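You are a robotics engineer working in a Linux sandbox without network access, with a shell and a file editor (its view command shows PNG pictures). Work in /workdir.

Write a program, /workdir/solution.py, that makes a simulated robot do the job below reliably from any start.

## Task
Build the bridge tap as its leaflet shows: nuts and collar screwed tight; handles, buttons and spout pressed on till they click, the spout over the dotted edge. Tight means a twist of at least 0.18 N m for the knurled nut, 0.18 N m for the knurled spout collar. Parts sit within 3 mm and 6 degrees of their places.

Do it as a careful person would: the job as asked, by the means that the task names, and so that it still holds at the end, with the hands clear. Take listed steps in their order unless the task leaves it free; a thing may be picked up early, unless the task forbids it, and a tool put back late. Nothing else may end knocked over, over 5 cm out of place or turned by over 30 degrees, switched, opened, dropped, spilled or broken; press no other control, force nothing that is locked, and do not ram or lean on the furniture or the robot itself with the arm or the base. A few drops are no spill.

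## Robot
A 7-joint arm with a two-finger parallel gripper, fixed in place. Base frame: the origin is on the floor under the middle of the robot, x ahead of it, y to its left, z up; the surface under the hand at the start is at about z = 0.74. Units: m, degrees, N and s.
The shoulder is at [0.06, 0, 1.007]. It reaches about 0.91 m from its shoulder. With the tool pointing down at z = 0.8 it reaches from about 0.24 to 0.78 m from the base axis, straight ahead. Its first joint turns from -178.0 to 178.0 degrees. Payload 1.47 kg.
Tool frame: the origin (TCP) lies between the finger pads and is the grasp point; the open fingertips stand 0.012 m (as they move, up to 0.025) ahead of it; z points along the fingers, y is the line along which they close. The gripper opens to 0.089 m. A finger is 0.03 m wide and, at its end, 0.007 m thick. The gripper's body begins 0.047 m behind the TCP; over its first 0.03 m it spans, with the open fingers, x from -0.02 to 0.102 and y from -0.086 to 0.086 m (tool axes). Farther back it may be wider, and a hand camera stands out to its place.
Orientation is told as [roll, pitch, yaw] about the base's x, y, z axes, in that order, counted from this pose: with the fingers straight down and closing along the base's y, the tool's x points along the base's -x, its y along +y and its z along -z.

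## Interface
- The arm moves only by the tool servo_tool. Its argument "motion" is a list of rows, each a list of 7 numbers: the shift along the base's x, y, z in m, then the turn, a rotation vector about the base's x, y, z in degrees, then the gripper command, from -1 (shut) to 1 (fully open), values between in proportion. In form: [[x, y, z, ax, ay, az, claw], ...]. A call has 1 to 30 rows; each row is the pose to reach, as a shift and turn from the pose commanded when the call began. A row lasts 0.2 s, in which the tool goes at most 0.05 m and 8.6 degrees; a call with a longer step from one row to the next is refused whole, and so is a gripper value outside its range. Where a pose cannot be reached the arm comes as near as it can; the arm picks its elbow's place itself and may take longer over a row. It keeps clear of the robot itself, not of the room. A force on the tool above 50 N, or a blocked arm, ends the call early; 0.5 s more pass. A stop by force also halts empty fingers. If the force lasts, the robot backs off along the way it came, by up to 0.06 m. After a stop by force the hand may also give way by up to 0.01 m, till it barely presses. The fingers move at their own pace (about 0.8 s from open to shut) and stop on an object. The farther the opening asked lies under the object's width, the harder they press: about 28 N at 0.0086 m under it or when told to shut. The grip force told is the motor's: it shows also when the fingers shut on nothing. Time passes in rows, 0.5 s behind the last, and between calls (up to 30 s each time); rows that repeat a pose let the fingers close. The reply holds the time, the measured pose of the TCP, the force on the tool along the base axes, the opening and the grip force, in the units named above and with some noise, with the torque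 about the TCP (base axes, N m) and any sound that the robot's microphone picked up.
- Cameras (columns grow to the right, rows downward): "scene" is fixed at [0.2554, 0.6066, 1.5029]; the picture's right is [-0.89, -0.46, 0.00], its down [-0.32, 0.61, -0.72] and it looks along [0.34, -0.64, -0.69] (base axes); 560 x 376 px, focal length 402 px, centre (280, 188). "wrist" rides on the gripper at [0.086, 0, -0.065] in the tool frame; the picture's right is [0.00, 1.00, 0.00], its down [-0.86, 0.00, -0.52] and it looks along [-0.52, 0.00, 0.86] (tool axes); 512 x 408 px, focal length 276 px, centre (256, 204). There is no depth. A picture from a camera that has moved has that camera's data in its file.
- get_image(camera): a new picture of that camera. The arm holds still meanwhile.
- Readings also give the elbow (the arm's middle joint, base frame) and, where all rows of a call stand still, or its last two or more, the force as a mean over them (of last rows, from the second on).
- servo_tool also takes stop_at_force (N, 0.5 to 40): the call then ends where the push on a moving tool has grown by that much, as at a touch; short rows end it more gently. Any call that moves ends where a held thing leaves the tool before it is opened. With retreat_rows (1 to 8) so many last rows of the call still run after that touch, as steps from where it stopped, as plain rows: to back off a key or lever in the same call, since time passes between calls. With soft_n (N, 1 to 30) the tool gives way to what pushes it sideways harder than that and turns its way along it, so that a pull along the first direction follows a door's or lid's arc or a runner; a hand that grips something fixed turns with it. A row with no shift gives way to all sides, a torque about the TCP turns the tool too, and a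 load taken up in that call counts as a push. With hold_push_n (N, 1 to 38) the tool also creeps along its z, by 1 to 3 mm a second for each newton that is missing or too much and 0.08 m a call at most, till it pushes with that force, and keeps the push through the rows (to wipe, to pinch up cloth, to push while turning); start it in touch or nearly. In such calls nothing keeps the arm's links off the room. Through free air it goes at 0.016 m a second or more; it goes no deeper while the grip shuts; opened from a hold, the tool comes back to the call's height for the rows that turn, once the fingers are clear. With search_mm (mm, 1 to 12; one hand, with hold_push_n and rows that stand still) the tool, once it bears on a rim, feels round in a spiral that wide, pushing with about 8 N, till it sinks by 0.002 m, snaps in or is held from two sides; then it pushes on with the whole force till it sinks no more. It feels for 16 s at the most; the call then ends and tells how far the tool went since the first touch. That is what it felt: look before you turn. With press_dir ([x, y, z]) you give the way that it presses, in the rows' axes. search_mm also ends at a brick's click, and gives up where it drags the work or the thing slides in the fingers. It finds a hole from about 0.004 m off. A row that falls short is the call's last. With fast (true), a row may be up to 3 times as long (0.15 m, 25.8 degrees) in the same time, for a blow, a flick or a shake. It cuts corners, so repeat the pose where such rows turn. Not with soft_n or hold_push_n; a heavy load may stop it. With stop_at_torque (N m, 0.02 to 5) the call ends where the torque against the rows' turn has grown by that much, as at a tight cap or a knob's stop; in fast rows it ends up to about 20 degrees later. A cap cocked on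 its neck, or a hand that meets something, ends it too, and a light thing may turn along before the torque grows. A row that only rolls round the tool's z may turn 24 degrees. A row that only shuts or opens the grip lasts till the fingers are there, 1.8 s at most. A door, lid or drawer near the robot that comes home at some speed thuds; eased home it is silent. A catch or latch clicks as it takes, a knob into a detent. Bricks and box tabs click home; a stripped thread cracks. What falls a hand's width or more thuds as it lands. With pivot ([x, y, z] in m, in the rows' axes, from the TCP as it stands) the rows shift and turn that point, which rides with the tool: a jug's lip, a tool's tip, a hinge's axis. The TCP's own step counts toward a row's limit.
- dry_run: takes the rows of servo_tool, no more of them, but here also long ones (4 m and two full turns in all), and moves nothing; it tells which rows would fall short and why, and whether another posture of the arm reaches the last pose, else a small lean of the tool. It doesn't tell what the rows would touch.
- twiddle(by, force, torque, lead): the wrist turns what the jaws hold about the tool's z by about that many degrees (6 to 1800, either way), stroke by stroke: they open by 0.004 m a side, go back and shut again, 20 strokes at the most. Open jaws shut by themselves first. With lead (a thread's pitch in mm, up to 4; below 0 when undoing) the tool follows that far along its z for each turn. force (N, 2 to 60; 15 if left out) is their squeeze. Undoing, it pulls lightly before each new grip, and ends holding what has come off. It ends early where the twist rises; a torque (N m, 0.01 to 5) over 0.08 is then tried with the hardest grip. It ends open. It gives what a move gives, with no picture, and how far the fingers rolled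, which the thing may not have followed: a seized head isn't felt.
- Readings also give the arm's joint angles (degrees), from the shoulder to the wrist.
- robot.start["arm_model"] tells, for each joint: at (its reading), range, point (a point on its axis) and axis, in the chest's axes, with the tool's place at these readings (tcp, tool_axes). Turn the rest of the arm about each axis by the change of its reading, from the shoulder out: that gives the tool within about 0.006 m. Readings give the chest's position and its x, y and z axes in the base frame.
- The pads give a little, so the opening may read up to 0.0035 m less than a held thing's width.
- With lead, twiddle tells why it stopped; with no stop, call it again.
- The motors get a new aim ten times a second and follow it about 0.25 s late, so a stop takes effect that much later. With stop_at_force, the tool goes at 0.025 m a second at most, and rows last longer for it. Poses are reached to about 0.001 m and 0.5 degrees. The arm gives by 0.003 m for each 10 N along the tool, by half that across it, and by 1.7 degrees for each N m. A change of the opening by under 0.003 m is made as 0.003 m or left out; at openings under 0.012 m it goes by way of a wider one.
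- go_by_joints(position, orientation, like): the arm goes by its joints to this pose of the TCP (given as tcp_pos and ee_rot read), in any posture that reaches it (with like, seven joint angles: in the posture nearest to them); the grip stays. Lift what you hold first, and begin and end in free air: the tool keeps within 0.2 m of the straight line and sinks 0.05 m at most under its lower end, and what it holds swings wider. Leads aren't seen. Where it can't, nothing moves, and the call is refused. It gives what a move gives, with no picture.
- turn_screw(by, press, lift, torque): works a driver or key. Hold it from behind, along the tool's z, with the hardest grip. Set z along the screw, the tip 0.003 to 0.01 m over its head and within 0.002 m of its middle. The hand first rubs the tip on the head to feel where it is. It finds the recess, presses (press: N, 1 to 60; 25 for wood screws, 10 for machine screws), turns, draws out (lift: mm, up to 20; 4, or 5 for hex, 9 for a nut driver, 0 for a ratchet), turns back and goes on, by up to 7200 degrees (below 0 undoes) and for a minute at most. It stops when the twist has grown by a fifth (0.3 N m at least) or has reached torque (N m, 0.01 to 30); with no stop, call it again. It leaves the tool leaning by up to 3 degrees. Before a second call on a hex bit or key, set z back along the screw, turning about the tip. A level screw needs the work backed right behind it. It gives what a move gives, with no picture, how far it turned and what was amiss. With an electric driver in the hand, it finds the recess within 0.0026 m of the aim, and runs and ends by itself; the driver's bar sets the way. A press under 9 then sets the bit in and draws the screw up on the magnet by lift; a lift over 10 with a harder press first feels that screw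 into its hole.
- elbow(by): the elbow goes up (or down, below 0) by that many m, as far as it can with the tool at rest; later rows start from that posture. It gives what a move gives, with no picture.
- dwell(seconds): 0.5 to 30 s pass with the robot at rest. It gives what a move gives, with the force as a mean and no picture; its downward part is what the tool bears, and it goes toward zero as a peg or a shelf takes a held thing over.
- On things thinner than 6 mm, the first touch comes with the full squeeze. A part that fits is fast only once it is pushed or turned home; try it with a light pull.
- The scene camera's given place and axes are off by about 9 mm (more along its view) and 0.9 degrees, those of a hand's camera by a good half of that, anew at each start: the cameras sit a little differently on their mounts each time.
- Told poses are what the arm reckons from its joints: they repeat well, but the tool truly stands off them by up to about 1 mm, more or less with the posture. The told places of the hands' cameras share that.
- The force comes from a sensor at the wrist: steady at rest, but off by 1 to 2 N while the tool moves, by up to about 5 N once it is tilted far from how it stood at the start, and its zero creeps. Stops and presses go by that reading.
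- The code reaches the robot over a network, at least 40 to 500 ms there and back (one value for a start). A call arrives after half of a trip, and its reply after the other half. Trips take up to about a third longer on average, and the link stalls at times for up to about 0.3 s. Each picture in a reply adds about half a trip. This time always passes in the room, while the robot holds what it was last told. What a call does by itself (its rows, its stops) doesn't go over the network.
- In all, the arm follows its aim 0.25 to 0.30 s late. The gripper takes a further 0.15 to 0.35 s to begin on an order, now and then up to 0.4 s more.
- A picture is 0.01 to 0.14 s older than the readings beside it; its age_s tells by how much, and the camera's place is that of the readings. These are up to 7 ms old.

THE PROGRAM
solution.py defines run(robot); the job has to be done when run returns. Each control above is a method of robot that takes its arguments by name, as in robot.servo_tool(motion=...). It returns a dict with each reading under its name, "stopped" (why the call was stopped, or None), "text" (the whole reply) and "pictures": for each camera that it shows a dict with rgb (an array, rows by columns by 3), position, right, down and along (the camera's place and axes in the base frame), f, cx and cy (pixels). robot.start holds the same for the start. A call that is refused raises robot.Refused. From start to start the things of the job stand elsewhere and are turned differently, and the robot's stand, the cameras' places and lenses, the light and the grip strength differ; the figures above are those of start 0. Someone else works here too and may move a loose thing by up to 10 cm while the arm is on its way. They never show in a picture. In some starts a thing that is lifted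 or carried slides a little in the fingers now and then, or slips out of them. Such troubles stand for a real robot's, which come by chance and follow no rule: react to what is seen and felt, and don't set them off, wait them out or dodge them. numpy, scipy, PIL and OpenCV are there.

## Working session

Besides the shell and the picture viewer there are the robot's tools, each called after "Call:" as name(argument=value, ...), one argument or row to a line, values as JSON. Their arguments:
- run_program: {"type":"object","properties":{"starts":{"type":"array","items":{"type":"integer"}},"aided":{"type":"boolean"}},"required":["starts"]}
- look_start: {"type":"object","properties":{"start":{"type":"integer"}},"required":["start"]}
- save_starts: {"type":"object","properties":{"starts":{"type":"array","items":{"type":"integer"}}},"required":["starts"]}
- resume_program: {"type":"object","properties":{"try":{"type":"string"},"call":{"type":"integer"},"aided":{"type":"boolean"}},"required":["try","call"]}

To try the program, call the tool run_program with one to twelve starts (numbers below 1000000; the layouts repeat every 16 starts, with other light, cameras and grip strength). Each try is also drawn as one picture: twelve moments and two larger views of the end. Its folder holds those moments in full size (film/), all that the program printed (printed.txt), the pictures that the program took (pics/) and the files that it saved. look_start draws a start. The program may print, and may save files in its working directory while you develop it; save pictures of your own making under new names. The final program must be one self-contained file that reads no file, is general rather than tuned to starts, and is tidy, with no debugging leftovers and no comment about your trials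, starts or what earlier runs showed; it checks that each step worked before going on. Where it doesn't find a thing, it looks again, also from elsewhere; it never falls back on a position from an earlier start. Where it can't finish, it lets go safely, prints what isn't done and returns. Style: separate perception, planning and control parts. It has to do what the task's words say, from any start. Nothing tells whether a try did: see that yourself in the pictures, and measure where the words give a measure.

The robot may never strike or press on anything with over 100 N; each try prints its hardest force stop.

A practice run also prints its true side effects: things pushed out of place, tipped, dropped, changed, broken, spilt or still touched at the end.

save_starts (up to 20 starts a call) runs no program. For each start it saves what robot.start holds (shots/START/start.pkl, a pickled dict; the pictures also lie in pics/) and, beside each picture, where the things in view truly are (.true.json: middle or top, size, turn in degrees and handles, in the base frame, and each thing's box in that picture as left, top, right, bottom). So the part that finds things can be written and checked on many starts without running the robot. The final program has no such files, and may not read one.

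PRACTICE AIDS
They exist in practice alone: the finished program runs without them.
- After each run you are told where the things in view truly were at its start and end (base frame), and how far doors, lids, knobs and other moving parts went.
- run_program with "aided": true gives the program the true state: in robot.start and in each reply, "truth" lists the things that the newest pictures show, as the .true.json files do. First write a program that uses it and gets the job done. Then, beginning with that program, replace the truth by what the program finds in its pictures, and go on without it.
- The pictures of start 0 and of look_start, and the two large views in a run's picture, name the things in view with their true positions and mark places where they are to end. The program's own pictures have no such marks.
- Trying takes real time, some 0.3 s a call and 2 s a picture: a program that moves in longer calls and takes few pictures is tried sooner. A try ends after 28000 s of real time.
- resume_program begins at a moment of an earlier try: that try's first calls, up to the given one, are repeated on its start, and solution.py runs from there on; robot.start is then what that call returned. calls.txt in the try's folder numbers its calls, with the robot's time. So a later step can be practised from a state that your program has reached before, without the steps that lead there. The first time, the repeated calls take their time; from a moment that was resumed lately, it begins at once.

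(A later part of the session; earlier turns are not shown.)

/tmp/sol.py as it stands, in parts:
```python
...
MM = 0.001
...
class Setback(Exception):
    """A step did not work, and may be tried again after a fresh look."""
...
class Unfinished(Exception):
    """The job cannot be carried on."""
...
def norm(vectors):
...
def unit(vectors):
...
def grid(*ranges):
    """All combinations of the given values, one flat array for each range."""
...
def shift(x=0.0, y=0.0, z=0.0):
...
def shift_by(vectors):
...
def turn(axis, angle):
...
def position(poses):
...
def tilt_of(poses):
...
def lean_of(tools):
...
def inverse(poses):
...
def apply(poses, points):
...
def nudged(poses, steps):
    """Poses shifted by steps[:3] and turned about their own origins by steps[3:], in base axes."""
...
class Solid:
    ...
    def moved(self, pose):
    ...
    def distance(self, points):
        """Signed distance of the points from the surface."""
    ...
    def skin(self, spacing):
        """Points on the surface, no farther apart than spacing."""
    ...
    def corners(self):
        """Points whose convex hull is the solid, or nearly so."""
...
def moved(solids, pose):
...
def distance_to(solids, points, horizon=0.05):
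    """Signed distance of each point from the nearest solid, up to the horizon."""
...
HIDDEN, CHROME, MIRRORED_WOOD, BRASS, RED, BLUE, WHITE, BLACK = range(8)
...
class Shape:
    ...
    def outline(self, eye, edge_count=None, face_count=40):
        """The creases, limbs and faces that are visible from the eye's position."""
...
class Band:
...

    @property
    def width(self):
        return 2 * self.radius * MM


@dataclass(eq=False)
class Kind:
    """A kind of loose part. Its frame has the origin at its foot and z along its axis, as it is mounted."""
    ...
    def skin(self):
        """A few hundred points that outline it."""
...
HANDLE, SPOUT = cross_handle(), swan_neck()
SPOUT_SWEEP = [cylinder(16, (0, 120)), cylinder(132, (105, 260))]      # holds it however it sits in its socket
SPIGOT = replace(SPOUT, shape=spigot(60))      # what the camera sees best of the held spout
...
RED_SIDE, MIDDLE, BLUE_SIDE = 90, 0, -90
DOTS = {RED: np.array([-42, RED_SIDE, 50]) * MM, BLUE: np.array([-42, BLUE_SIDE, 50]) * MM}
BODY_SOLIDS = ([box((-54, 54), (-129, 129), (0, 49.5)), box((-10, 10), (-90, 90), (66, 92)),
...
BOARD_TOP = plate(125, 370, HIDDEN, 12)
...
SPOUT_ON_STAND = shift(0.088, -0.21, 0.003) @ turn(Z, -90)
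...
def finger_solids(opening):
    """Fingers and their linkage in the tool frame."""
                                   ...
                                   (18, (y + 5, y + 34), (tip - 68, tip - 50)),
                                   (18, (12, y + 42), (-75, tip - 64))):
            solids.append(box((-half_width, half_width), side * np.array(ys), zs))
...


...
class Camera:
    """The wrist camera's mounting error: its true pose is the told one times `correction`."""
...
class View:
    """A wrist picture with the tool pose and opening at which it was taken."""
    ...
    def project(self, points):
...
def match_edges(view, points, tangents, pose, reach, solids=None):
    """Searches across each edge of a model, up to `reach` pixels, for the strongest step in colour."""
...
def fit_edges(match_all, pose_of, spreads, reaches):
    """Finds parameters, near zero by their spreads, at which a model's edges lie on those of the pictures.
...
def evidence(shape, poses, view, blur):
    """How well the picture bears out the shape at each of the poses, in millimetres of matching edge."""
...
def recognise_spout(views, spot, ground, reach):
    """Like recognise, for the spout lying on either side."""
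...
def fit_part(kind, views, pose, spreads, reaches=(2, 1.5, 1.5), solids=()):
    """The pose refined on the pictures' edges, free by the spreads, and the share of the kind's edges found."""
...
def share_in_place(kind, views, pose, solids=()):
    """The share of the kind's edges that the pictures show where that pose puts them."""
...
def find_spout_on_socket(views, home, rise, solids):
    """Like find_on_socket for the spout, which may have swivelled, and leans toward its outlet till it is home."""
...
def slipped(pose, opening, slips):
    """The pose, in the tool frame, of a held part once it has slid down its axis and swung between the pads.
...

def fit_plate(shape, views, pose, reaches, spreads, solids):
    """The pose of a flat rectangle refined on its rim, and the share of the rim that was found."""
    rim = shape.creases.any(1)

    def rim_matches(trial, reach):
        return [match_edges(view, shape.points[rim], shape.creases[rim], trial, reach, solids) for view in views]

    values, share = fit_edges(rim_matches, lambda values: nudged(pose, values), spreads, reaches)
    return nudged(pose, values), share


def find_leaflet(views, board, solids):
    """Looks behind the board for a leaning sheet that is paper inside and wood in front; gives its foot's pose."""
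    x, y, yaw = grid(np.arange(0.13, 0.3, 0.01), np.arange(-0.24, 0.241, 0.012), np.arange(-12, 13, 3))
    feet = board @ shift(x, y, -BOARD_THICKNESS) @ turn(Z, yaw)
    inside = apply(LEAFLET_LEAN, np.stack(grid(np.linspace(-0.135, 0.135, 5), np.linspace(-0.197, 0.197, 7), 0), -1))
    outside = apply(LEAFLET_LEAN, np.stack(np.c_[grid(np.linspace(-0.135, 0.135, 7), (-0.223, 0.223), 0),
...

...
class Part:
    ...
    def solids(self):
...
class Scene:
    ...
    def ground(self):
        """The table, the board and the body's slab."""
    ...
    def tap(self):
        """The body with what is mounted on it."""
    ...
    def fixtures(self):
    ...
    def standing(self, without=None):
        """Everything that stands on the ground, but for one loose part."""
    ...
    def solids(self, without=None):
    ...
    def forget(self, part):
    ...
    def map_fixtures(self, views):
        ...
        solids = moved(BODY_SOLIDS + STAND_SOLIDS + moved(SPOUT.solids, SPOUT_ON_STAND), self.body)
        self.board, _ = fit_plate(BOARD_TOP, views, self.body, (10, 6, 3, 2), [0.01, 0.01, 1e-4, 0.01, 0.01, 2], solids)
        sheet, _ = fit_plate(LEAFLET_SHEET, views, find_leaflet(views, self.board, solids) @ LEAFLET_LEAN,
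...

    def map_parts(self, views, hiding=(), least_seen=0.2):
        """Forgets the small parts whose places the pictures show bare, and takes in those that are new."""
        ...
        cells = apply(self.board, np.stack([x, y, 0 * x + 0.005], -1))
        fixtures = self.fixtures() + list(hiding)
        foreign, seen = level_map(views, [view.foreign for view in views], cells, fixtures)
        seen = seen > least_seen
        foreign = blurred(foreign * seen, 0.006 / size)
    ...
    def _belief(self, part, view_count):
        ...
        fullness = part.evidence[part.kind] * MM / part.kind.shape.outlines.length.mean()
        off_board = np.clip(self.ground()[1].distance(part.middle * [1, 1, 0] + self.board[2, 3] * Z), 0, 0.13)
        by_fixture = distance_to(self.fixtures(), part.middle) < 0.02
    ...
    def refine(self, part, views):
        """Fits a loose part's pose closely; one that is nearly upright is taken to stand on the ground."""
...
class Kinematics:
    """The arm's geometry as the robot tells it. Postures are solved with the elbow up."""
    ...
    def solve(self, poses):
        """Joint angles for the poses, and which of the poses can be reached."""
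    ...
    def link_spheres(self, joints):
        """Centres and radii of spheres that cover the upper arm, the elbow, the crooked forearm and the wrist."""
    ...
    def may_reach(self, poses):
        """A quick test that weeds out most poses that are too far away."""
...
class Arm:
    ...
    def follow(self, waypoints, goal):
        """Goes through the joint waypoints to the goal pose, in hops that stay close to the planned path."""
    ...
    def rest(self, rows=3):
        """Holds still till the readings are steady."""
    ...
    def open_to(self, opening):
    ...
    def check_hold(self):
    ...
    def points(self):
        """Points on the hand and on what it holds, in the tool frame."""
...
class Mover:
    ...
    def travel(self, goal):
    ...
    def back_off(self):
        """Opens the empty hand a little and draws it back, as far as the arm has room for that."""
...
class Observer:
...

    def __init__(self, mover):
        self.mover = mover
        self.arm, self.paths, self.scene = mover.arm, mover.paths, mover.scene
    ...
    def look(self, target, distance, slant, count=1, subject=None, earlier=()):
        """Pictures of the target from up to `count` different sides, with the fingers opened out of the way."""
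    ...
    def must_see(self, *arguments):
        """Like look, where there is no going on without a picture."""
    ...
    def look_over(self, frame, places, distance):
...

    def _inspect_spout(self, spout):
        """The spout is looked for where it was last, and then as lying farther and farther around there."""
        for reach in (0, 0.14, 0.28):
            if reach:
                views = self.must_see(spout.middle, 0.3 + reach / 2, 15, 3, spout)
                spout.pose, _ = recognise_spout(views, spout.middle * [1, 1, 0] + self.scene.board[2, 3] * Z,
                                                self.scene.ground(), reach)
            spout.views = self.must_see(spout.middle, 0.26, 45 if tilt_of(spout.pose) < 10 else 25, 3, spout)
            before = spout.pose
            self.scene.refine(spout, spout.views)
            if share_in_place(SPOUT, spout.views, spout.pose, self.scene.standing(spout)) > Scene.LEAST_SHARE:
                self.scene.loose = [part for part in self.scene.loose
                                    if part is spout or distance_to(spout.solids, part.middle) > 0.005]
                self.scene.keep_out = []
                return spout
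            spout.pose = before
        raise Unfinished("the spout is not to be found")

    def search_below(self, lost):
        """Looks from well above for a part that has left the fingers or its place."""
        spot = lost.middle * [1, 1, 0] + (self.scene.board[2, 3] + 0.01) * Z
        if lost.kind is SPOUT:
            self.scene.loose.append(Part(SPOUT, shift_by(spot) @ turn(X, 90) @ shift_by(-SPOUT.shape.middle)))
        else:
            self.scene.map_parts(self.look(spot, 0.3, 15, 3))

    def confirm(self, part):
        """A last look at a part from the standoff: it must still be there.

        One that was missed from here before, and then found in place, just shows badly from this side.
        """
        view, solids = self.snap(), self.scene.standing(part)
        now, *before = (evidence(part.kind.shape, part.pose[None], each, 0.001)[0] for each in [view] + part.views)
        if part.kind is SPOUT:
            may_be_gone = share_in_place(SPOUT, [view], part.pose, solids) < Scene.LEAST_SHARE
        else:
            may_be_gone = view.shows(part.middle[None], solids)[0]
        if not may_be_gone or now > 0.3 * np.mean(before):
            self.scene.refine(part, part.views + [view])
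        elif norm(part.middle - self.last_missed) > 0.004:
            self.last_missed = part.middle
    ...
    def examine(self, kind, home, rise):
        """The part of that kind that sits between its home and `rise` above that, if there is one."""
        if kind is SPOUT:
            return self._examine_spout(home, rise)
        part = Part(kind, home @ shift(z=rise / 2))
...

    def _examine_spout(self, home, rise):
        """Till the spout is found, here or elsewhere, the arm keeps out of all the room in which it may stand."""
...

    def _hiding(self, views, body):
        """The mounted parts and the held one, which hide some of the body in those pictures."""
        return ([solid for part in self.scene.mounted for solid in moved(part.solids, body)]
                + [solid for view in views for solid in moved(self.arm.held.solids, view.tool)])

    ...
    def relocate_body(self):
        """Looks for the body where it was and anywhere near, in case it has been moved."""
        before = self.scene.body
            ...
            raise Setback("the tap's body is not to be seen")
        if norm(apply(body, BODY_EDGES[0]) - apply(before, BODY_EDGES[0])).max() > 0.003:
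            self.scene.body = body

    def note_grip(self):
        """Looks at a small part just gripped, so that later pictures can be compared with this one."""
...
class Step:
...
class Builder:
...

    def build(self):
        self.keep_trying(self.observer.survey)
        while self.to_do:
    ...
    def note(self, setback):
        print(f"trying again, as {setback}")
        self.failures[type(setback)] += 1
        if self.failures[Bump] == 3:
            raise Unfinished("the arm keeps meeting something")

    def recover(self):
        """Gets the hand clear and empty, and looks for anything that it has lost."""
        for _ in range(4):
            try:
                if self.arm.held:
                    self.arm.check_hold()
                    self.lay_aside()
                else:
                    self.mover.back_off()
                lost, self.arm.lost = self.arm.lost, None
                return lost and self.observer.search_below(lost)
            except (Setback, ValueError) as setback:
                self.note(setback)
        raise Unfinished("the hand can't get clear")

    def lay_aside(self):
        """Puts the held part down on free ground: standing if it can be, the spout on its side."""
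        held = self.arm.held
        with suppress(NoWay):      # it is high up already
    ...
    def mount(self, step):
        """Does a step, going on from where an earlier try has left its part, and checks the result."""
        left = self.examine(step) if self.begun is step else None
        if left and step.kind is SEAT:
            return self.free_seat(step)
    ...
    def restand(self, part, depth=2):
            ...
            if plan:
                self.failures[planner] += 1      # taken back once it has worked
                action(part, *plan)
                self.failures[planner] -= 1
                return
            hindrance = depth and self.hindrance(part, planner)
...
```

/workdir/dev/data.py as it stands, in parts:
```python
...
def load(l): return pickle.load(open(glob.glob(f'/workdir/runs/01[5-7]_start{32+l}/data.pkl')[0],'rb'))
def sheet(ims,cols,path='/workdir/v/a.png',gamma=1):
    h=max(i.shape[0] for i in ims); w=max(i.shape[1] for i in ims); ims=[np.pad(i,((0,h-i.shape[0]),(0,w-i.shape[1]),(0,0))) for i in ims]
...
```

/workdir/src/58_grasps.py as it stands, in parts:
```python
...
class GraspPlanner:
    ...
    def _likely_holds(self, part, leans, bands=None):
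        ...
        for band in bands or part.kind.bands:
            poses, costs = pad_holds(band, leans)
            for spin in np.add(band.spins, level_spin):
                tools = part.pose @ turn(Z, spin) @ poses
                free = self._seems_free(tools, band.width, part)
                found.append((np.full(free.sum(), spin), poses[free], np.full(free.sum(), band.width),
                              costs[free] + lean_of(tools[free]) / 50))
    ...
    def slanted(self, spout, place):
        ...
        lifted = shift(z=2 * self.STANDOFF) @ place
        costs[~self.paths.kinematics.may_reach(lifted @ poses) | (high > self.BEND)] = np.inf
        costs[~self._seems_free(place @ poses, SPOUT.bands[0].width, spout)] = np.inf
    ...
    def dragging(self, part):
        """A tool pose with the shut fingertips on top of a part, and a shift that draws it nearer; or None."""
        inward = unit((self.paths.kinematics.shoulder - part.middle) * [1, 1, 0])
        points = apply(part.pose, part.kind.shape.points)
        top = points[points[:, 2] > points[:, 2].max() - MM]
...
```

```bash
cd /workdir/dev; sed -n '/^def recognise_spout/,$p' ../src/36_search.py; cat > t_y.py <<'E'
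from replay import *
d,sc=replay('/workdir/runs/036_start212'); S={s['call']:s for s in d['shots']}
s=S[690]; sp=sc.loose[0]; print('spout est',sp.middle*1e3,[ (t['centre'],t['yaw'],t['tilt']) for t in s['truth'] if 'swan' in t['name']])
kin=Kinematics(d['start'])
for fw in(0,.01,.02,.03,.04,.05):
    T=s['tool']@shift(z=fw); H=finger_solids(.05)+PALM_SOLIDS; P=apply(inverse(T)@sp.pose,SPOUT.shape.points)
    D=np.array([h.distance(P) for h in H]); i,j=np.unravel_index(D.argmin(),D.shape)
    J,_=kin.solve(T[None]); c,r=kin.link_spheres(J)
    print(fw,'solid',i,'dist %.1f'%(D.min()*1e3),'at tool',(P[j]*1e3).round(),'spout',(SPOUT.shape.points[j]*1e3).round(),'links %.1f'%((distance_to(sp.solids,c,.1)-r).min()*1e3))
ims=[]
for c in(690,717,721,724):
    v=S[c]['v']; im=v.rgb.copy(); o=SPOUT.shape.outline(position(inverse(sp.pose)@v.pose))
    for u in v.project(apply(sp.pose,o.points)): cv2.circle(im,tuple(np.round(u).astype(int).tolist()),0,(0,255,0),-1)
    ims.append(im); print(c,S[c]['tag'],[ (t['centre'],t['yaw'],t['tilt']) for t in S[c]['truth'] if 'swan' in t['name']])
cv2.imwrite('/workdir/v/a.png',np.vstack([np.hstack(ims[:2]),np.hstack(ims[2:])])[...,::-1])
E
OMP_NUM_THREADS=1 python3 t_y.py
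```

```text
def recognise_spout(views, spot, ground, reach):
    """Like recognise, for the spout lying on either side."""
    offsets = np.arange(-reach, reach + MM, 0.014)
    x, y, yaw, side = grid(spot[0] + offsets, spot[1] + offsets, np.arange(0, 360, 10), (90, -90))
    stages = [(0.006, 40, 0.005, 5), (0.004, 14, 0.003, 4), (0.002, 6, 0.002, 2), (0.001, 2, 0.001, 1)]
    return settle_in(SPOUT, views, shift(x, y, spot[2]) @ turn(Z, yaw) @ turn(X, side), ground, stages)


def recognise(kind, views, spot, ground):
    """The pose near the spot in which the kind best explains the pictures, and the evidence for it.

    Close to the spot it is tried in all attitudes; farther off only standing, inverted and lying.
    """
    plain = np.concatenate([[Z, -Z], turn(Z, np.arange(0, 360, 24))[:, :3, 0]])
    spins = turn(Z, np.arange(0, kind.period, 22.5) if kind.period else [0])
    seeds = []
    for axes, reach in ((sphere_directions(70), 0.008), (plain[:2], 0.028), (plain[2:], 0.02)):
        axes = axes[axes[:, 2] > -0.01] if kind.two_faced else axes
        attitudes = (turn_onto(Z, axes)[:, None] @ spins).reshape(-1, 4, 4)
        x, y = grid(*[np.arange(-reach, reach + MM, 0.004)] * 2)
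        places = shift(x + spot[0], y + spot[1], spot[2])[np.hypot(x, y) < reach + MM]
        seeds.append((places[:, None] @ attitudes).reshape(-1, 4, 4))
    return settle_in(kind, views, np.concatenate(seeds), ground, STAGES)


def part_matches(kind, views, pose, reach, solids=()):
    matches = []
    for view in views:
        outline = kind.shape.outline(position(inverse(pose) @ view.pose))
        matches.append(match_edges(view, outline.points, outline.tangents, pose, reach, solids))
    return matches


def fit_part(kind, views, pose, spreads, reaches=(2, 1.5, 1.5), solids=()):
    """The pose refined on the pictures' edges, free by the spreads, and the share of the kind's edges found."""
    middle = shift_by(kind.shape.middle)

    def pose_of(values):
        return nudged(pose @ middle, values) @ inverse(middle)

    values, share = fit_edges(lambda trial, reach: part_matches(kind, views, trial, reach, solids),
                              pose_of, spreads, reaches)
    return pose_of(values), share


def share_in_place(kind, views, pose, solids=()):
    """The share of the kind's edges that the pictures show where that pose puts them."""
    return fit_part(kind, views, pose, [0.0003] * 3 + [0.5] * 3, (1.5, 1.5), solids)[1]


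def uprightness(part, views, solids):
    """By how much more of its edges are found with a two-faced part taken as it is than taken upside down."""
    spreads = [0.001, 0.001, 0.0003, 0.5, 0.5, 0.001]
    upright, flipped = (fit_part(part.kind, views, pose, spreads, solids=solids)[1]
                        for pose in (part.pose, part.pose @ part.kind.flip))
    return upright - flipped


def find_on_socket(kind, views, home, rise, solids):
    """Where a part sits between its home and `rise` above that; and its evidence times its share of edges found."""
    def merit(poses, blur):
        return np.mean([evidence(kind.shape, poses, view, blur) for view in views], 0)

    height, yaw = grid(np.arange(0, rise, 0.002), np.arange(0, kind.period or 1, 7.5))
    tilts = np.concatenate([[np.eye(4)], turn_by(14 * turn(Z, np.arange(0, 360, 60))[:, :3, 0])])
    seeds = ((home @ shift(z=height) @ turn(Z, yaw))[:, None] @ tilts).reshape(-1, 4, 4)
    near, far = (fit_part(kind, views, start, [0.001] * 3 + [2] * 3, solids=solids)
                 for start in (home, climb(merit, seeds, kind.shape.middle, STAGES[1:])[0]))
    pose, share = far if far[1] > near[1] + 0.1 else near
    return pose, merit(pose[None], 0.0005)[0] * share


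def find_spout_on_socket(views, home, rise, solids):
    """Like find_on_socket for the spout, which may have swivelled, and leans toward its outlet till it is home."""
    height, yaw, lean = grid(np.arange(0, rise, 0.004), np.arange(0, 360, 4), (0, 3, 6))
    seeds = home @ shift(z=height + 0.025) @ turn(Z, yaw) @ turn(Y, lean) @ shift(z=-0.025)
    scores = np.mean([evidence(SPOUT.shape, seeds, view, 0.003) for view in views], 0)
    fits = [fit_part(SPOUT, views, seed, [0.003] * 3 + [2] * 3, (6, 4, 2, 1.5, 1.5), solids)
            for seed in seeds[np.argsort(-scores)[:4]]]
    return max(fits, key=lambda fit: fit[1])


def slipped(pose, opening, slips):
    """The pose, in the tool frame, of a held part once it has slid down its axis and swung between the pads.

    The third measure of a slip, toward one of the pads, only takes up small errors of the camera and the grip.
    """
    slide, swing, aside = np.moveaxis(slips, -1, 0)
    pads = shift(z=tip_reach(opening) - 0.006)
    return shift(y=aside) @ pads @ turn(Y, swing) @ inverse(pads) @ pose @ shift(z=-slide)


def fit_slip(held, view, start):
    """The slip near the start that best lays a held part over the picture, and the share of edges found."""
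    kind = SPIGOT if held.kind is SPOUT else held.kind
    values, share = fit_edges(lambda pose, reach: part_matches(kind, [view], pose, reach),
                              lambda values: view.tool @ slipped(held.pose, view.opening, start + values),
                              (0.002, 3, 0.001), (3, 2, 1.5, 1.5))
    return start + values, share


def find_slip(held, view, before):
    """Like fit_slip, over all likely slips; a big change from the one before must explain the picture better."""
    if held.kind is SPOUT:
        kind, slides, swings, margin = SPIGOT, np.arange(-6, 16), np.arange(-36, 37, 0.75), 0.02
    else:
        kind, slides, swings, margin = held.kind, np.arange(-3, 16), np.arange(-24, 25, 3), 0.1
    changes = np.stack(grid(slides * MM, swings, (-MM, 0, MM)), -1)
    scores = evidence(kind.shape, view.tool @ slipped(held.pose, view.opening, before + changes), view, 0.0005)
    changes = changes[np.argsort(-scores)]
    is_small = (np.abs(changes[:, 0]) < 0.0025) & (np.abs(changes[:, 1]) * held.kind.height < 0.3)
    best_of_each_swing = np.sort(np.unique(np.round(changes[:, 1] / 3), return_index=True)[1])
    near, far = (max((fit_slip(held, view, before + change) for change in starts), key=lambda fit: fit[1])
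                 for starts in ([np.zeros(3), changes[is_small][0]], changes[best_of_each_swing[:5]]))
    return far if far[1] > near[1] + margin else near

spout est [ 728.593 -415.648  862.361] [([0.728, -0.415, 0.863], 0.0, 0)]
0 solid 4 dist 7.2 at tool [ -2.  74. -41.] spout [-10.   1. 126.] links 42.0
0.01 solid 4 dist 6.7 at tool [ -5.  74. -41.] spout [-10.   1. 115.] links 42.0
0.02 solid 4 dist 6.1 at tool [ -8.  73. -41.] spout [-10.   1. 105.] links 40.6
0.03 solid 4 dist 5.5 at tool [-10.  72. -41.] spout [-10.   1.  94.] links 36.5
0.04 solid 4 dist 4.9 at tool [-13.  72. -41.] spout [-10.   1.  84.] links 33.3
0.05 solid 4 dist 4.3 at tool [-16.  71. -41.] spout [-10.   1.  74.] links 30.8
690 restand/transfer/pick/confirm [([0.728, -0.415, 0.863], 0.0, 0)]
717 restand/inspect/_inspect_spout [([0.726, -0.416, 0.864], 3.0, 3)]
721 restand/inspect/_inspect_spout [([0.726, -0.416, 0.864], 3.0, 3)]
724 restand/inspect/_inspect_spout [([0.726, -0.416, 0.864], 3.0, 3)]
```

View /workdir/v/a.png

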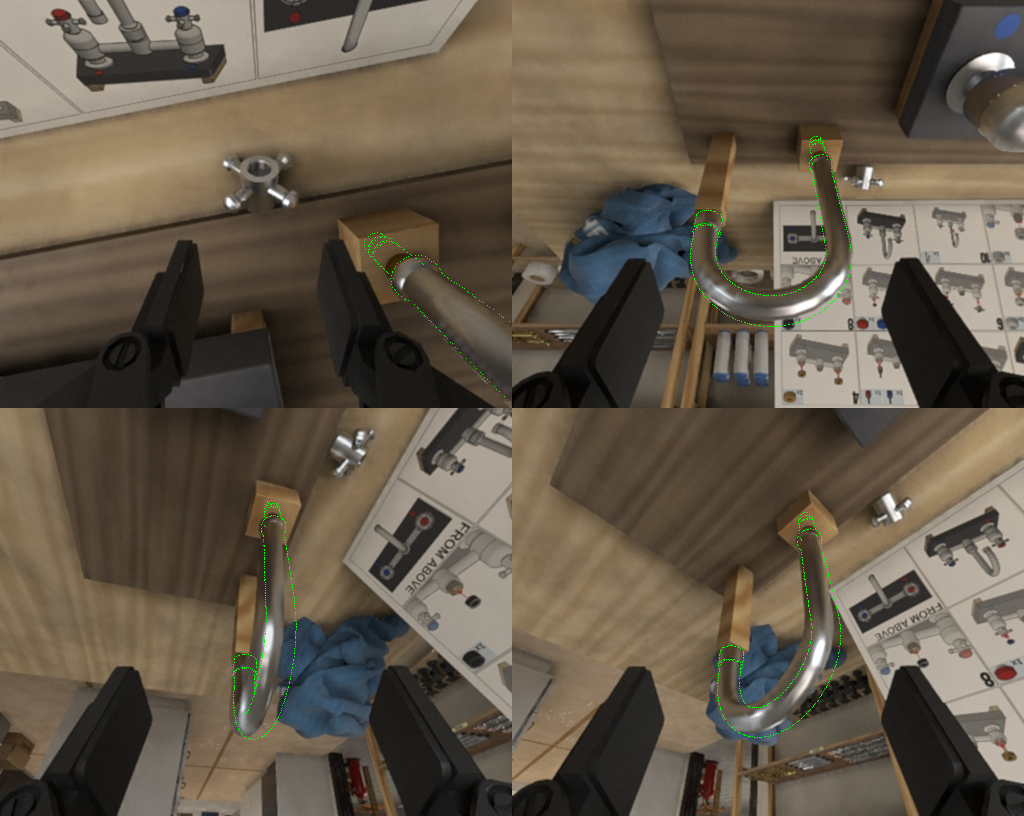

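```bash
cd /workdir/dev; cat > t_y.py <<'E'
from replay import *
d,sc=replay('/workdir/runs/036_start212'); S={s['call']:s for s in d['shots']}
s=S[690]; sp=sc.loose[0]; sc.mounted=[Part(t.kind,t.place) for t in LEAFLET[:9]]; print(s['opening'], s['joints'], position(s['tool']), lean_of(s['tool']))
kin=Kinematics(d['start'])
for fw in(0.01,.02,.03):
    T=s['tool']@shift(z=fw); H=finger_solids(s['opening'])+PALM_SOLIDS; P=apply(inverse(T)@sp.pose,SPOUT.shape.points)
    print(fw,'spout',[int(h.distance(P).min()*1e3) for h in H])
    print('    tap',[int(distance_to(sc.tap(),apply(T,h.skin(.004))).min()*1e3) for h in H])
    print('  other',[int(distance_to(moved(STAND_SOLIDS,sc.board)+sc.surroundings+sc.ground()[:2],apply(T,h.skin(.004))).min()*1e3) for h in H])
E
OMP_NUM_THREADS=1 python3 t_y.py; ls ../runs/036_start212 ../runs/036_start212/film
```

```text
0.0499 [-21.8  54.3  -0.7  61.7   1.   48.3 -13. ] [ 0.755 -0.282  0.837] 15.64352444115464
0.01 spout [37, 34, 27, 13, 6, 93, 95, 99, 102, 85, 23, 24, 59, 71, 64, 66]
    tap [50, 50, 50, 50, 50, 50, 50, 50, 50, 50, 50, 47, 22, 50, 50, 50]
  other [31, 40, 50, 50, 50, 48, 50, 50, 50, 50, 50, 50, 50, 50, 50, 50]
0.02 spout [37, 33, 26, 13, 6, 93, 93, 99, 102, 84, 23, 23, 57, 71, 62, 59]
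    tap [50, 50, 50, 50, 50, 50, 50, 50, 50, 50, 50, 47, 22, 50, 50, 50]
  other [26, 32, 46, 50, 50, 38, 50, 50, 50, 50, 50, 50, 50, 50, 50, 50]
0.03 spout [37, 31, 26, 12, 5, 93, 93, 98, 101, 84, 22, 22, 56, 71, 61, 53]
    tap [50, 50, 50, 50, 50, 50, 50, 50, 50, 50, 50, 47, 22, 50, 50, 50]
  other [24, 25, 37, 46, 50, 29, 45, 50, 50, 50, 50, 50, 50, 48, 50, 50]
../runs/036_start212:
calls.txt
data.pkl
film
film.png
log.txt
pics
printed.txt
shots.pkl
solution.py

../runs/036_start212/film:
00_0s.png
01_51s.png
02_178s.png
03_278s.png
04_448s.png
05_933s.png
06_1150s.png
07_1570s.png
08_1932s.png
09_2395s.png
10_3265s.png
11_3573s.png
```

```bash
cd /workdir; cat > solution.py <<'E'
import glob,pickle
G=globals()
for f in sorted(glob.glob('/workdir/src/*.py')): exec(compile(open(f).read(),f,'exec'),G)
def run(robot):
    kin=Kinematics(robot.start); arm=Arm(robot,kin); c=robot.start['pictures']['scene']; out=[]
    eye,al,dn=(np.array(c[k],float) for k in('position','along','down'))
    for xdir in(al,-al,np.cross(dn,al)):
        T=np.eye(4); T[:3,0]=xdir; T[:3,2]=dn; T[:3,1]=np.cross(dn,xdir); T[:3,:3]=Rotation.from_matrix(T[:3,:3]).as_matrix(); T[:3,3]=eye+al*.40+dn*.06
        J,ok=kin.solve(T[None]); print(J,ok)
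        if not ok[0]: continue
        arm.follow([arm.joints,J[0]],T); arm.rest()
        for w in(.0889,.05,.034,.02,0):
            arm.open_to(w); arm.rest(); p=robot.get_image(camera='scene')['pictures']['scene']; out.append((p,arm.pose,arm.opening))
    pickle.dump(out,open('hand.pkl','wb'))
E
```

```text
(no output)
```

Call:
run_program(
  starts=[0],
  aided=true,
)

```text
start 0: the program ran to its end; ended at 53 s after 36 calls; force stops 0; side effects: none; picture: runs/037_start0/film.png
truly, at the start (base frame, m): valve seat middle [0.549, 0.146, 0.757], turned -179.0 degrees; red tap cartridge middle [0.799, -0.166, 0.758], turned 110.0 degrees; valve shroud middle [0.545, 0.048, 0.765], turned 19.0 degrees; valve seat middle [0.727, -0.039, 0.757], turned -33.0 degrees; blue tap cartridge middle [0.589, 0.36, 0.752], turned 178.0 degrees; valve shroud middle [0.554, -0.292, 0.765], turned 172.0 degrees; spout bush middle [0.76, 0.092, 0.758], turned -122.0 degrees; knurled nut middle [0.674, 0.127, 0.758], turned 166.0 degrees; cross handle middle [0.645, 0.215, 0.766], turned -90.0 degrees; red index button middle [0.66, -0.416, 0.76], turned 18.0 degrees; knurled nut middle [0.535, -0.375, 0.758], turned -111.0 degrees; cross handle middle [0.669, -0.318, 0.766], turned 162.0 degrees; blue index button middle [0.563, 0.274, 0.76], turned -131.0 degrees; knurled spout collar middle [0.598, 0.135, 0.762], turned -175.0 degrees; swan neck spout middle [0.728, -0.315, 0.863], turned 0.0 degrees
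truly, at the end (base frame, m): valve seat middle [0.549, 0.146, 0.757], turned -179.0 degrees; blue tap cartridge middle [0.589, 0.36, 0.752], turned 178.0 degrees; valve shroud middle [0.554, -0.292, 0.765], turned 172.0 degrees; spout bush middle [0.76, 0.092, 0.758], turned -122.0 degrees; knurled nut middle [0.674, 0.127, 0.758], turned 166.0 degrees; cross handle middle [0.645, 0.215, 0.766], turned -90.0 degrees; knurled nut middle [0.535, -0.375, 0.758], turned -111.0 degrees; blue index button middle [0.563, 0.274, 0.76], turned -131.0 degrees; knurled spout collar middle [0.598, 0.135, 0.762], turned -175.0 degrees
[[31.75909447 -3.80217195  0.         96.84065806 43.59865664 84.92790685
  90.94037605]] [ True]
[[ 31.75488366  -3.79361131   0.          96.83511426  43.59887149
   84.92860842 -89.06476825]] [ True]
[[  31.75908243   -3.79318154    0.           96.83031232   43.59829256
    84.92888608 -179.05866978]] [False]
```

```bash
cd /workdir/dev; cat > t_hand.py <<'E'
from base import *
D=pickle.load(open('/workdir/runs/037_start0/hand.pkl','rb')); rows=[]
for k in(0,5):
  ims=[]
  for p,T,w in [D[k+i] for i in(0,1,3,4)]:
    v=View(p,Camera(),T,w); s=2.5
    y,z=np.meshgrid(np.arange(-100,100,1/s),np.arange(-130,40,1/s)); P=np.stack([0*y+(-12 if k==0 else 12),y,z],-1)*MM
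    im=cv2.remap(v.rgb,v.project(apply(T,P)).astype('f4'),None,cv2.INTER_CUBIC); im=(255*(im/255)**.55).astype('u1')
    for so in finger_solids(w)+PALM_SOLIDS[:2]:
        c=so.corners()/MM; cv2.rectangle(im,(int((c[:,1].min()+100)*s),int((c[:,2].min()+130)*s)),(int((c[:,1].max()+100)*s),int((c[:,2].max()+130)*s)),(0,255,0),1)
    ims.append(im)
  cv2.imwrite('/workdir/v/h%d.png'%k,np.vstack([np.hstack(ims[:2]),np.hstack(ims[2:])])[...,::-1])
E
python3 t_hand.py
```

```text
(no output)
```

View /workdir/v/h0.png

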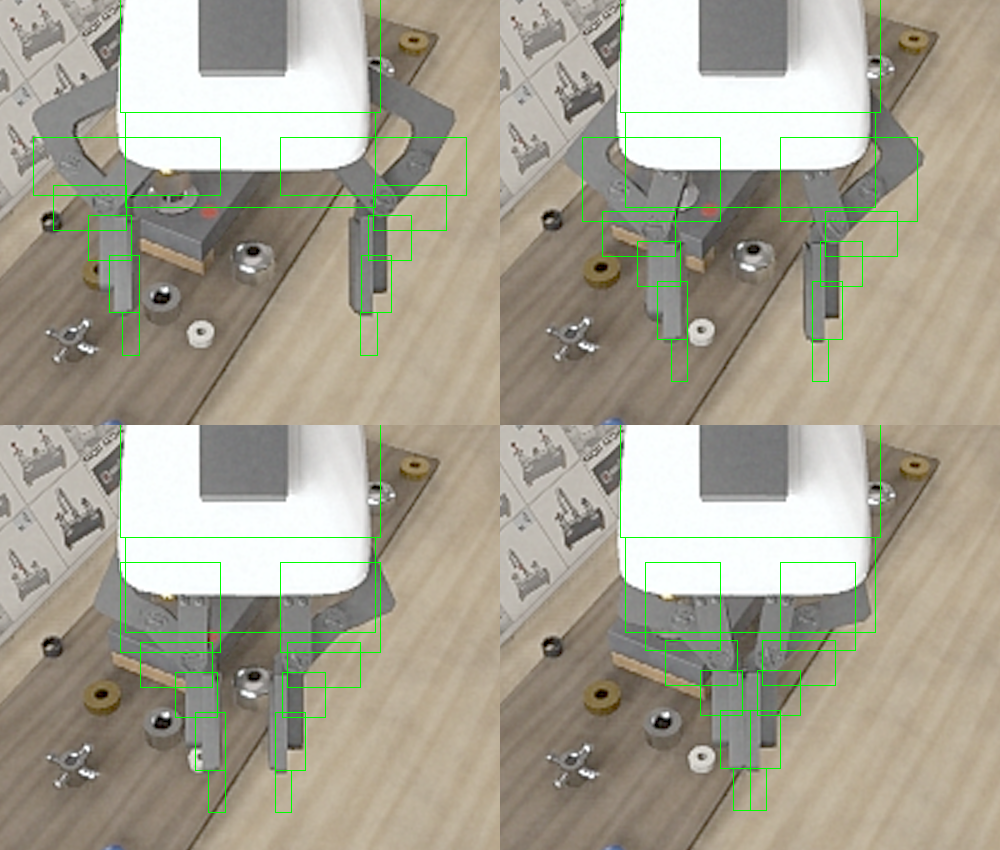

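```bash
cd /workdir; cat > /tmp/e.py <<'E'
import sys; sys.path.insert(0,'/workdir/dev')
from ed import *
sub('src/25_hand.py','(18, (12, y + 42), (-75, tip - 64))','(18, (12, 0.77 * y + 54), (-85, tip - 62))')
f='src/58_grasps.py'
sub(f,'''            poses, costs = pad_holds(band, leans)
''','''            poses, costs = pad_holds(band, leans)
            if part.kind is SPOUT:
                is_below_bend = pad_contact(poses, band.width)[1] < self.BEND
                poses, costs = poses[is_below_bend], costs[is_below_bend]
''')
sub(f,'''costs[~self.paths.kinematics.may_reach(lifted @ poses) | (high > self.BEND)] = np.inf''','''costs[~self.paths.kinematics.may_reach(lifted @ poses)] = np.inf''')
sub(f,'''        inward = unit((self.paths.kinematics.shoulder - part.middle) * [1, 1, 0])
        points = apply''','''        inward = (self.paths.kinematics.shoulder - part.middle) * [1, 1, 0]
        if norm(inward) < 0.42:
            return None
        inward, points = unit(inward), apply''')
sub(f,"inward, points = unit(inward), apply(part.pose, part.kind.shape.points)","inward, points = unit(inward), apply(part.pose, part.kind.shape.points)")
f='src/90_job.py'
sub(f,'''                self.failures[planner] += 1      # taken back once it has worked
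                action(part, *plan)
                self.failures[planner] -= 1
''','''                self.failures[planner] += 1      # taken back once the part has been carried
                action(part, *plan)
                self.failures[planner] -= action == self.transfer
''')
E
python3 /tmp/e.py; python3 dev/build.py /tmp/sol.py; cd dev; cat > t_sh.py <<'E'
from replay import *
import gc
for p in sys.argv[1:]:
    d,sc=replay(p); out=[]
    for tag in {s['tag'] for s in d['shots'] if s['tag'].endswith('_inspect_spout')}:
        for T in triples(d,tag):
            V=[s['v'] for s in T]; t=[t for s in T for t in s['truth'] or [] if 'swan' in t['name']]
            if not t: continue
            t=t[-1]; sp=sc.loose[0]; sc.mounted=[Part(s.kind,s.place) for s in LEAFLET[:T[0]['step']]]; c=np.array(t['centre'])
            if t['tilt']>45:
                sp.pose=recognise_spout(V,c*[1,1,0]+sc.board[2,3]*Z,sc.ground(),0)[0]; sc.refine(sp,V)
                out.append('L%.2f(%.0f)'%(share_in_place(SPOUT,V,sp.pose,sc.standing(sp)),norm(sp.middle-c)*1e3))
            else:
                sp.pose=sc.board@SPOUT_ON_STAND; sc.refine(sp,V); a=share_in_place(SPOUT,V,sp.pose,sc.standing(sp)); e=norm(sp.middle-c)
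                sp.pose,sh=find_spout_on_socket(V,sc.board@SPOUT_ON_STAND,.03,sc.standing(sp))
                out.append('S%.2f(%.0f)/%.2f(%.0f)'%(a,e*1e3,sh,norm(sp.middle-c)*1e3))
    print(p[-12:],' '.join(out),flush=True); del d,sc; gc.collect()
E
(OMP_NUM_THREADS=1 timeout 550 python3 t_sh.py ../runs/035_* > /tmp/a.txt 2>&1 &); OMP_NUM_THREADS=1 timeout 550 python3 t_sh.py ../runs/036_* ../runs/033_start14[37]; sleep 5; cat /tmp/a.txt
```

```text
undefined set()
unused ['run', '_']
foreign attrs on own objects set()
2642 lines; long: 0
036_start200 S0.57(1)/0.64(2) L0.49(2) L0.49(3)
036_start202 S0.58(1)/0.68(1)
036_start204 S0.62(0)/0.63(1) L0.59(2) L0.49(2)
036_start208 S0.51(1)/0.57(2)
036_start212 S0.25(2)/0.26(3) S0.27(2)/0.31(6) S0.07(11)/0.12(110) S0.12(25)/0.10(140) S0.06(25)/0.22(121)
036_start218 S0.59(1)/0.68(2) L0.53(2) L0.44(1)
033_start143 S0.55(1)/0.62(2) L0.46(2) L0.53(2) L0.55(2) L0.48(3) L0.53(3)
033_start147 S0.69(1)/0.71(1) L0.59(2) L0.59(2) L0.62(2) L0.56(2) L0.59(2)
035_start160 S0.41(1)/0.45(2)
035_start165 S0.61(1)/0.62(2) L0.51(2) L0.47(2)
035_start169 S0.63(1)/0.69(2) L0.56(2) L0.57(2) L0.48(2) L0.55(2)
035_start170 L0.50(2) L0.52(2) S0.56(1)/0.65(1)
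035_start171 S0.55(1)/0.62(2)
035_start172 L0.49(2) L0.51(2) L0.46(2) S0.51(0)/0.55(2)
035_start174 L0.53(2) S0.48(1)/0.58(2)
035_start186 L0.55(2) L0.44(2) L0.44(1) L0.47(2) S0.50(1)/0.57(2)
```

```bash
cd /workdir; cat > /tmp/e.py <<'E'
import sys; sys.path.insert(0,'/workdir/dev')
from ed import *
sub('src/22_kit.py','''DOTS = {RED:''','''SPOUT_ON_TAP = shift(z=0.095) @ turn(Z, 180)
DOTS = {RED:''')
f='src/36_search.py'
between(f,'def find_spout_on_socket(','def slipped(','''def find_spout_in_socket(views, home, solids):
    """Like find_on_socket for the spout, which may have swivelled, and leans, mostly toward its outlet."""
    height, yaw, lean, aside = grid(np.arange(0, SPOUT_RISE, 0.005), np.arange(0, 360, 4), (0, 3, 6), (-3, 0, 3))
    seeds = home @ shift(z=height + 0.025) @ turn(Z, yaw) @ turn(Y, lean) @ turn(X, aside) @ shift(z=-0.025)
    scores = np.mean([evidence(SPOUT.shape, seeds, view, 0.003) for view in views], 0)
    fits = [fit_part(SPOUT, views, seed, [0.003] * 3 + [2] * 3, (6, 4, 2, 1.5, 1.5), solids)
            for seed in seeds[np.argsort(-scores)[:6]]]
    return max(fits, key=lambda fit: fit[1])


''')
sub('src/22_kit.py','''SPOUT_SWEEP = [''','''SPOUT_RISE = 0.047      # how far above its home it can stand in a socket
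SPOUT_SWEEP = [''')
f='src/38_scene.py'
between(f,'def fit_plate(','def find_leaflet(','''def fit_plate(shape, views, pose, reaches, spreads, solids):
    """The pose of a flat rectangle refined on its rim, and the share of the rim that was found."""
    rim = shape.creases.any(1)

    def rim_matches(trial, reach):
        return [match_edges(view, shape.points[rim], shape.creases[rim], trial, reach, solids) for view in views]

    values, share = fit_edges(rim_matches, lambda values: nudged(pose, values), spreads, reaches)
    return nudged(pose, values), share


def fit_board(views, pose, solids):
    return fit_plate(BOARD_TOP, views, pose, (10, 6, 3, 2), [0.01, 0.01, 1e-4, 0.01, 0.01, 2], solids)


''')
sub(f,'''fit_plate(BOARD_TOP, views, self.body, (10, 6, 3, 2), [0.01, 0.01, 1e-4, 0.01, 0.01, 2], solids)''','''fit_board(views, self.body, solids)''')
sub(f,'''    def map_parts(self, views, hiding=(), least_seen=0.2):''','''    def follow_board(self, views, motion):
        """Finds the board again, which has either stayed or shared that motion; what lies on it has gone along."""
        board, _ = max((fit_board(views, guess, self.tap()) for guess in (self.board, motion @ self.board)),
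                       key=lambda fit: fit[1])
        for part in self.loose:
            if self._off_board(part) < MM:
                part.pose, part.views = board @ inverse(self.board) @ part.pose, []
        self.board = board

    def _off_board(self, part):
        return self.ground()[1].distance(part.middle * [1, 1, 0] + self.board[2, 3] * Z)

    def map_parts(self, views):''')
sub(f,'fixtures = self.fixtures() + list(hiding)','fixtures = self.fixtures()')
sub(f,'seen = seen > least_seen','seen = seen > 0.2')
sub(f,'np.clip(self.ground()[1].distance(part.middle * [1, 1, 0] + self.board[2, 3] * Z), 0, 0.13)','np.clip(self._off_board(part), 0, 0.13)')
sub(f,'''    @property
    def stands(self):
        return tilt_of(self.pose) < 1
''','''    @property
    def stands(self):
        return tilt_of(self.pose) < 1

    def is_at(self, socket):
        return norm(position(self.pose) - position(socket)) < 0.06 and tilt_of(self.pose) < 45
''')
f='src/80_observer.py'
sub(f,'''
    def __init__(self, mover):''','''    SPOUT_SHARE = 0.33      # of the spout's edges that must be found in place

    def __init__(self, mover):''')
between(f,'    def _inspect_spout(self, spout):','    def confirm(self, part):','''    def _inspect_spout(self, spout):
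        if self.scene.keep_out or not self._shows_in_place(spout):
            self._search_spout(spout)
        return spout

    def _shows_in_place(self, spout):
        """Looks at the spout, and refines its pose if it is about where it is thought to be."""
        views, before = self.must_see(spout.middle, 0.26, 45 if tilt_of(spout.pose) < 10 else 25, 3, spout), spout.pose
        self.scene.refine(spout, views)
        pose, spout.pose = spout.pose, before
        return self._accept(spout, pose, views, share_in_place(SPOUT, views, pose, self.scene.standing(spout)))

    def _shows_in_socket(self, spout, socket):
        """Till the spout is found, here or elsewhere, the arm keeps out of all the room in which it may stand."""
        sweep = moved(SPOUT_SWEEP, socket)
        self.scene.keep_out = moved(SPOUT.solids, socket @ shift(z=SPOUT_RISE))
        refuge = self.paths.refuge(self.arm.pose, self.arm.points(), self.scene.solids() + sweep)
        if refuge is None:
            raise Setback("the hand can't get away from the spout's place")
        self.mover.travel(refuge)
        self.scene.keep_out = sweep
        views = self.must_see(position(socket) + 0.15 * Z, 0.3, 45, 3, spout)
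        pose, share = find_spout_in_socket(views, socket, self.scene.standing(spout))
        return self._accept(spout, pose, views, share)

    def _accept(self, spout, pose, views, share):
        """Takes the spout to be at that pose if enough of its edges were found there."""
        if share > self.SPOUT_SHARE:
            spout.pose, spout.views, self.scene.keep_out = pose, views, []
            self.scene.loose = [part for part in self.scene.loose
                                if part is spout or distance_to(spout.solids, part.middle) > 0.005]
        return share > self.SPOUT_SHARE

    def _search_spout(self, spout):
        """Looks in the socket that the spout was last at, if any, then as lying farther and farther around there."""
        for socket in (self.scene.board @ SPOUT_ON_STAND, self.scene.body @ SPOUT_ON_TAP):
            if spout.is_at(socket) and self._shows_in_socket(spout, socket):
                return
        spot = spout.middle * [1, 1, 0] + (self.scene.board[2, 3] + 0.01) * Z
        spout.pose = shift_by(spot) @ turn(X, 90) @ shift_by(-SPOUT.shape.middle)
        for reach in (0.14, 0.28):
            views = self.must_see(spot, 0.3 + reach / 2, 15, 3, spout)
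            spout.pose, _ = recognise_spout(views, spot, self.scene.ground(), reach)
            if self._shows_in_place(spout):
                return
        raise Unfinished("the spout is not to be found")

    def _known_spout(self, pose):
        """The spout as the scene knows it; if it doesn't, it is taken in at that pose."""
        if not any(part.kind is SPOUT for part in self.scene.loose):
            self.scene.loose.append(Part(SPOUT, pose))
        return next(part for part in self.scene.loose if part.kind is SPOUT)

    def search_below(self, lost):
        """Looks from well above for a part that has left the fingers or its place."""
        if lost.kind is SPOUT:
            self._search_spout(self._known_spout(lost.pose))
        else:
            self.scene.map_parts(self.look(lost.middle * [1, 1, 0] + (self.scene.board[2, 3] + 0.01) * Z, 0.3, 15, 3))

''')
sub(f,'return self._examine_spout(home, rise)','return self._examine_spout(home)')
between(f,'    def _examine_spout(self, home, rise):','    def _hiding(','''    def _examine_spout(self, home):
        spout = self._known_spout(home)
        if spout.is_at(home):
            self._search_spout(spout)
        if not spout.is_at(home):
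            return None
        self.scene.forget(spout)
        return spout

''')
sub(f,'''        return ([solid for part in self.scene.mounted for solid in moved(part.solids, body)]
                + [solid for view in views for solid in moved(self.arm.held.solids, view.tool)])''','''        held = self.arm.held.solids if self.arm.held else []
        return ([solid for part in self.scene.mounted for solid in moved(part.solids, body)]
                + [solid for view in views for solid in moved(held, view.tool)])''')
sub(f,'"""Looks for the body where it was and anywhere near, in case it has been moved."""','"""Looks for the body where it was and anywhere near; if it has been moved, for the board too."""')
sub(f,'''max() > 0.003:
            self.scene.body = body
''','''max() > 0.003:
            self.scene.body = body
            self.scene.follow_board(views + self.look_over(body, self.OVERVIEW[1:], 0.45), body @ inverse(before))
''')
f='src/90_job.py'
between(f,'    def recover(self):','    def lay_aside(self):','''    def recover(self):
        """Gets the hand clear and empty, and looks for anything that it has lost."""
        for _ in range(5):
            try:
                if self.arm.held:
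                    self.arm.check_hold()
                    self.lay_aside()
                else:
                    self.mover.back_off()
                if self.arm.lost:
                    self.observer.search_below(self.arm.lost)
                    self.arm.lost = None
                return
            except (Setback, ValueError) as setback:
                self.note(setback)
        raise Unfinished("the hand can't get clear")

''')
sub(f,'''        self.failures[type(setback)] += 1
''','''        self.failures[type(setback)] += 1
        self.doubts += 3 if isinstance(setback, Bump) else 1
''')
sub(f,'''
    def build(self):''','''        self.doubts = 0              # that the tap and the board still stand where they were seen

    def build(self):''')
sub(f,'''        left = self.examine(step) if self.begun is step else None
''','''        if self.doubts >= 3 and not (self.begun is step and step.kind is SPOUT):
            self.doubts = 0
            self.observer.relocate_body()
        left = self.examine(step) if self.begun is step else None
''')
E
python3 /tmp/e.py; python3 dev/build.py /tmp/sol.py; grep -n "map_parts(" src/*.py | cut -c1-140; sed -i 's/find_spout_on_socket(V,sc.board@SPOUT_ON_STAND,.03,/find_spout_in_socket(V,sc.board@SPOUT_ON_STAND,/' dev/t_sh.py; cd dev; time OMP_NUM_THREADS=1 python3 t_sh.py ../runs/036_start212 ../runs/035_start160
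```

```text
undefined set()
unused ['_', 'run']
foreign attrs on own objects set()
2696 lines; long: 0
src/38_scene.py:154:    def map_parts(self, views):
src/80_observer.py:64:        self.scene.map_parts(views)
src/80_observer.py:118:        self.scene.map_parts(views)
src/80_observer.py:139:        self.scene.map_parts(views)
src/80_observer.py:207:            self.scene.map_parts(self.look(lost.middle * [1, 1, 0] + (self.scene.board[2, 3] + 0.01) * Z, 0.3, 15, 3)
036_start212 S0.25(2)/0.48(2) S0.27(2)/0.46(3) S0.07(11)/0.12(102) S0.12(25)/0.11(109) S0.06(25)/0.06(129)
035_start160 S0.41(1)/0.45(2)
real	0m12.047s
user	0m11.644s
sys	0m0.420s
```

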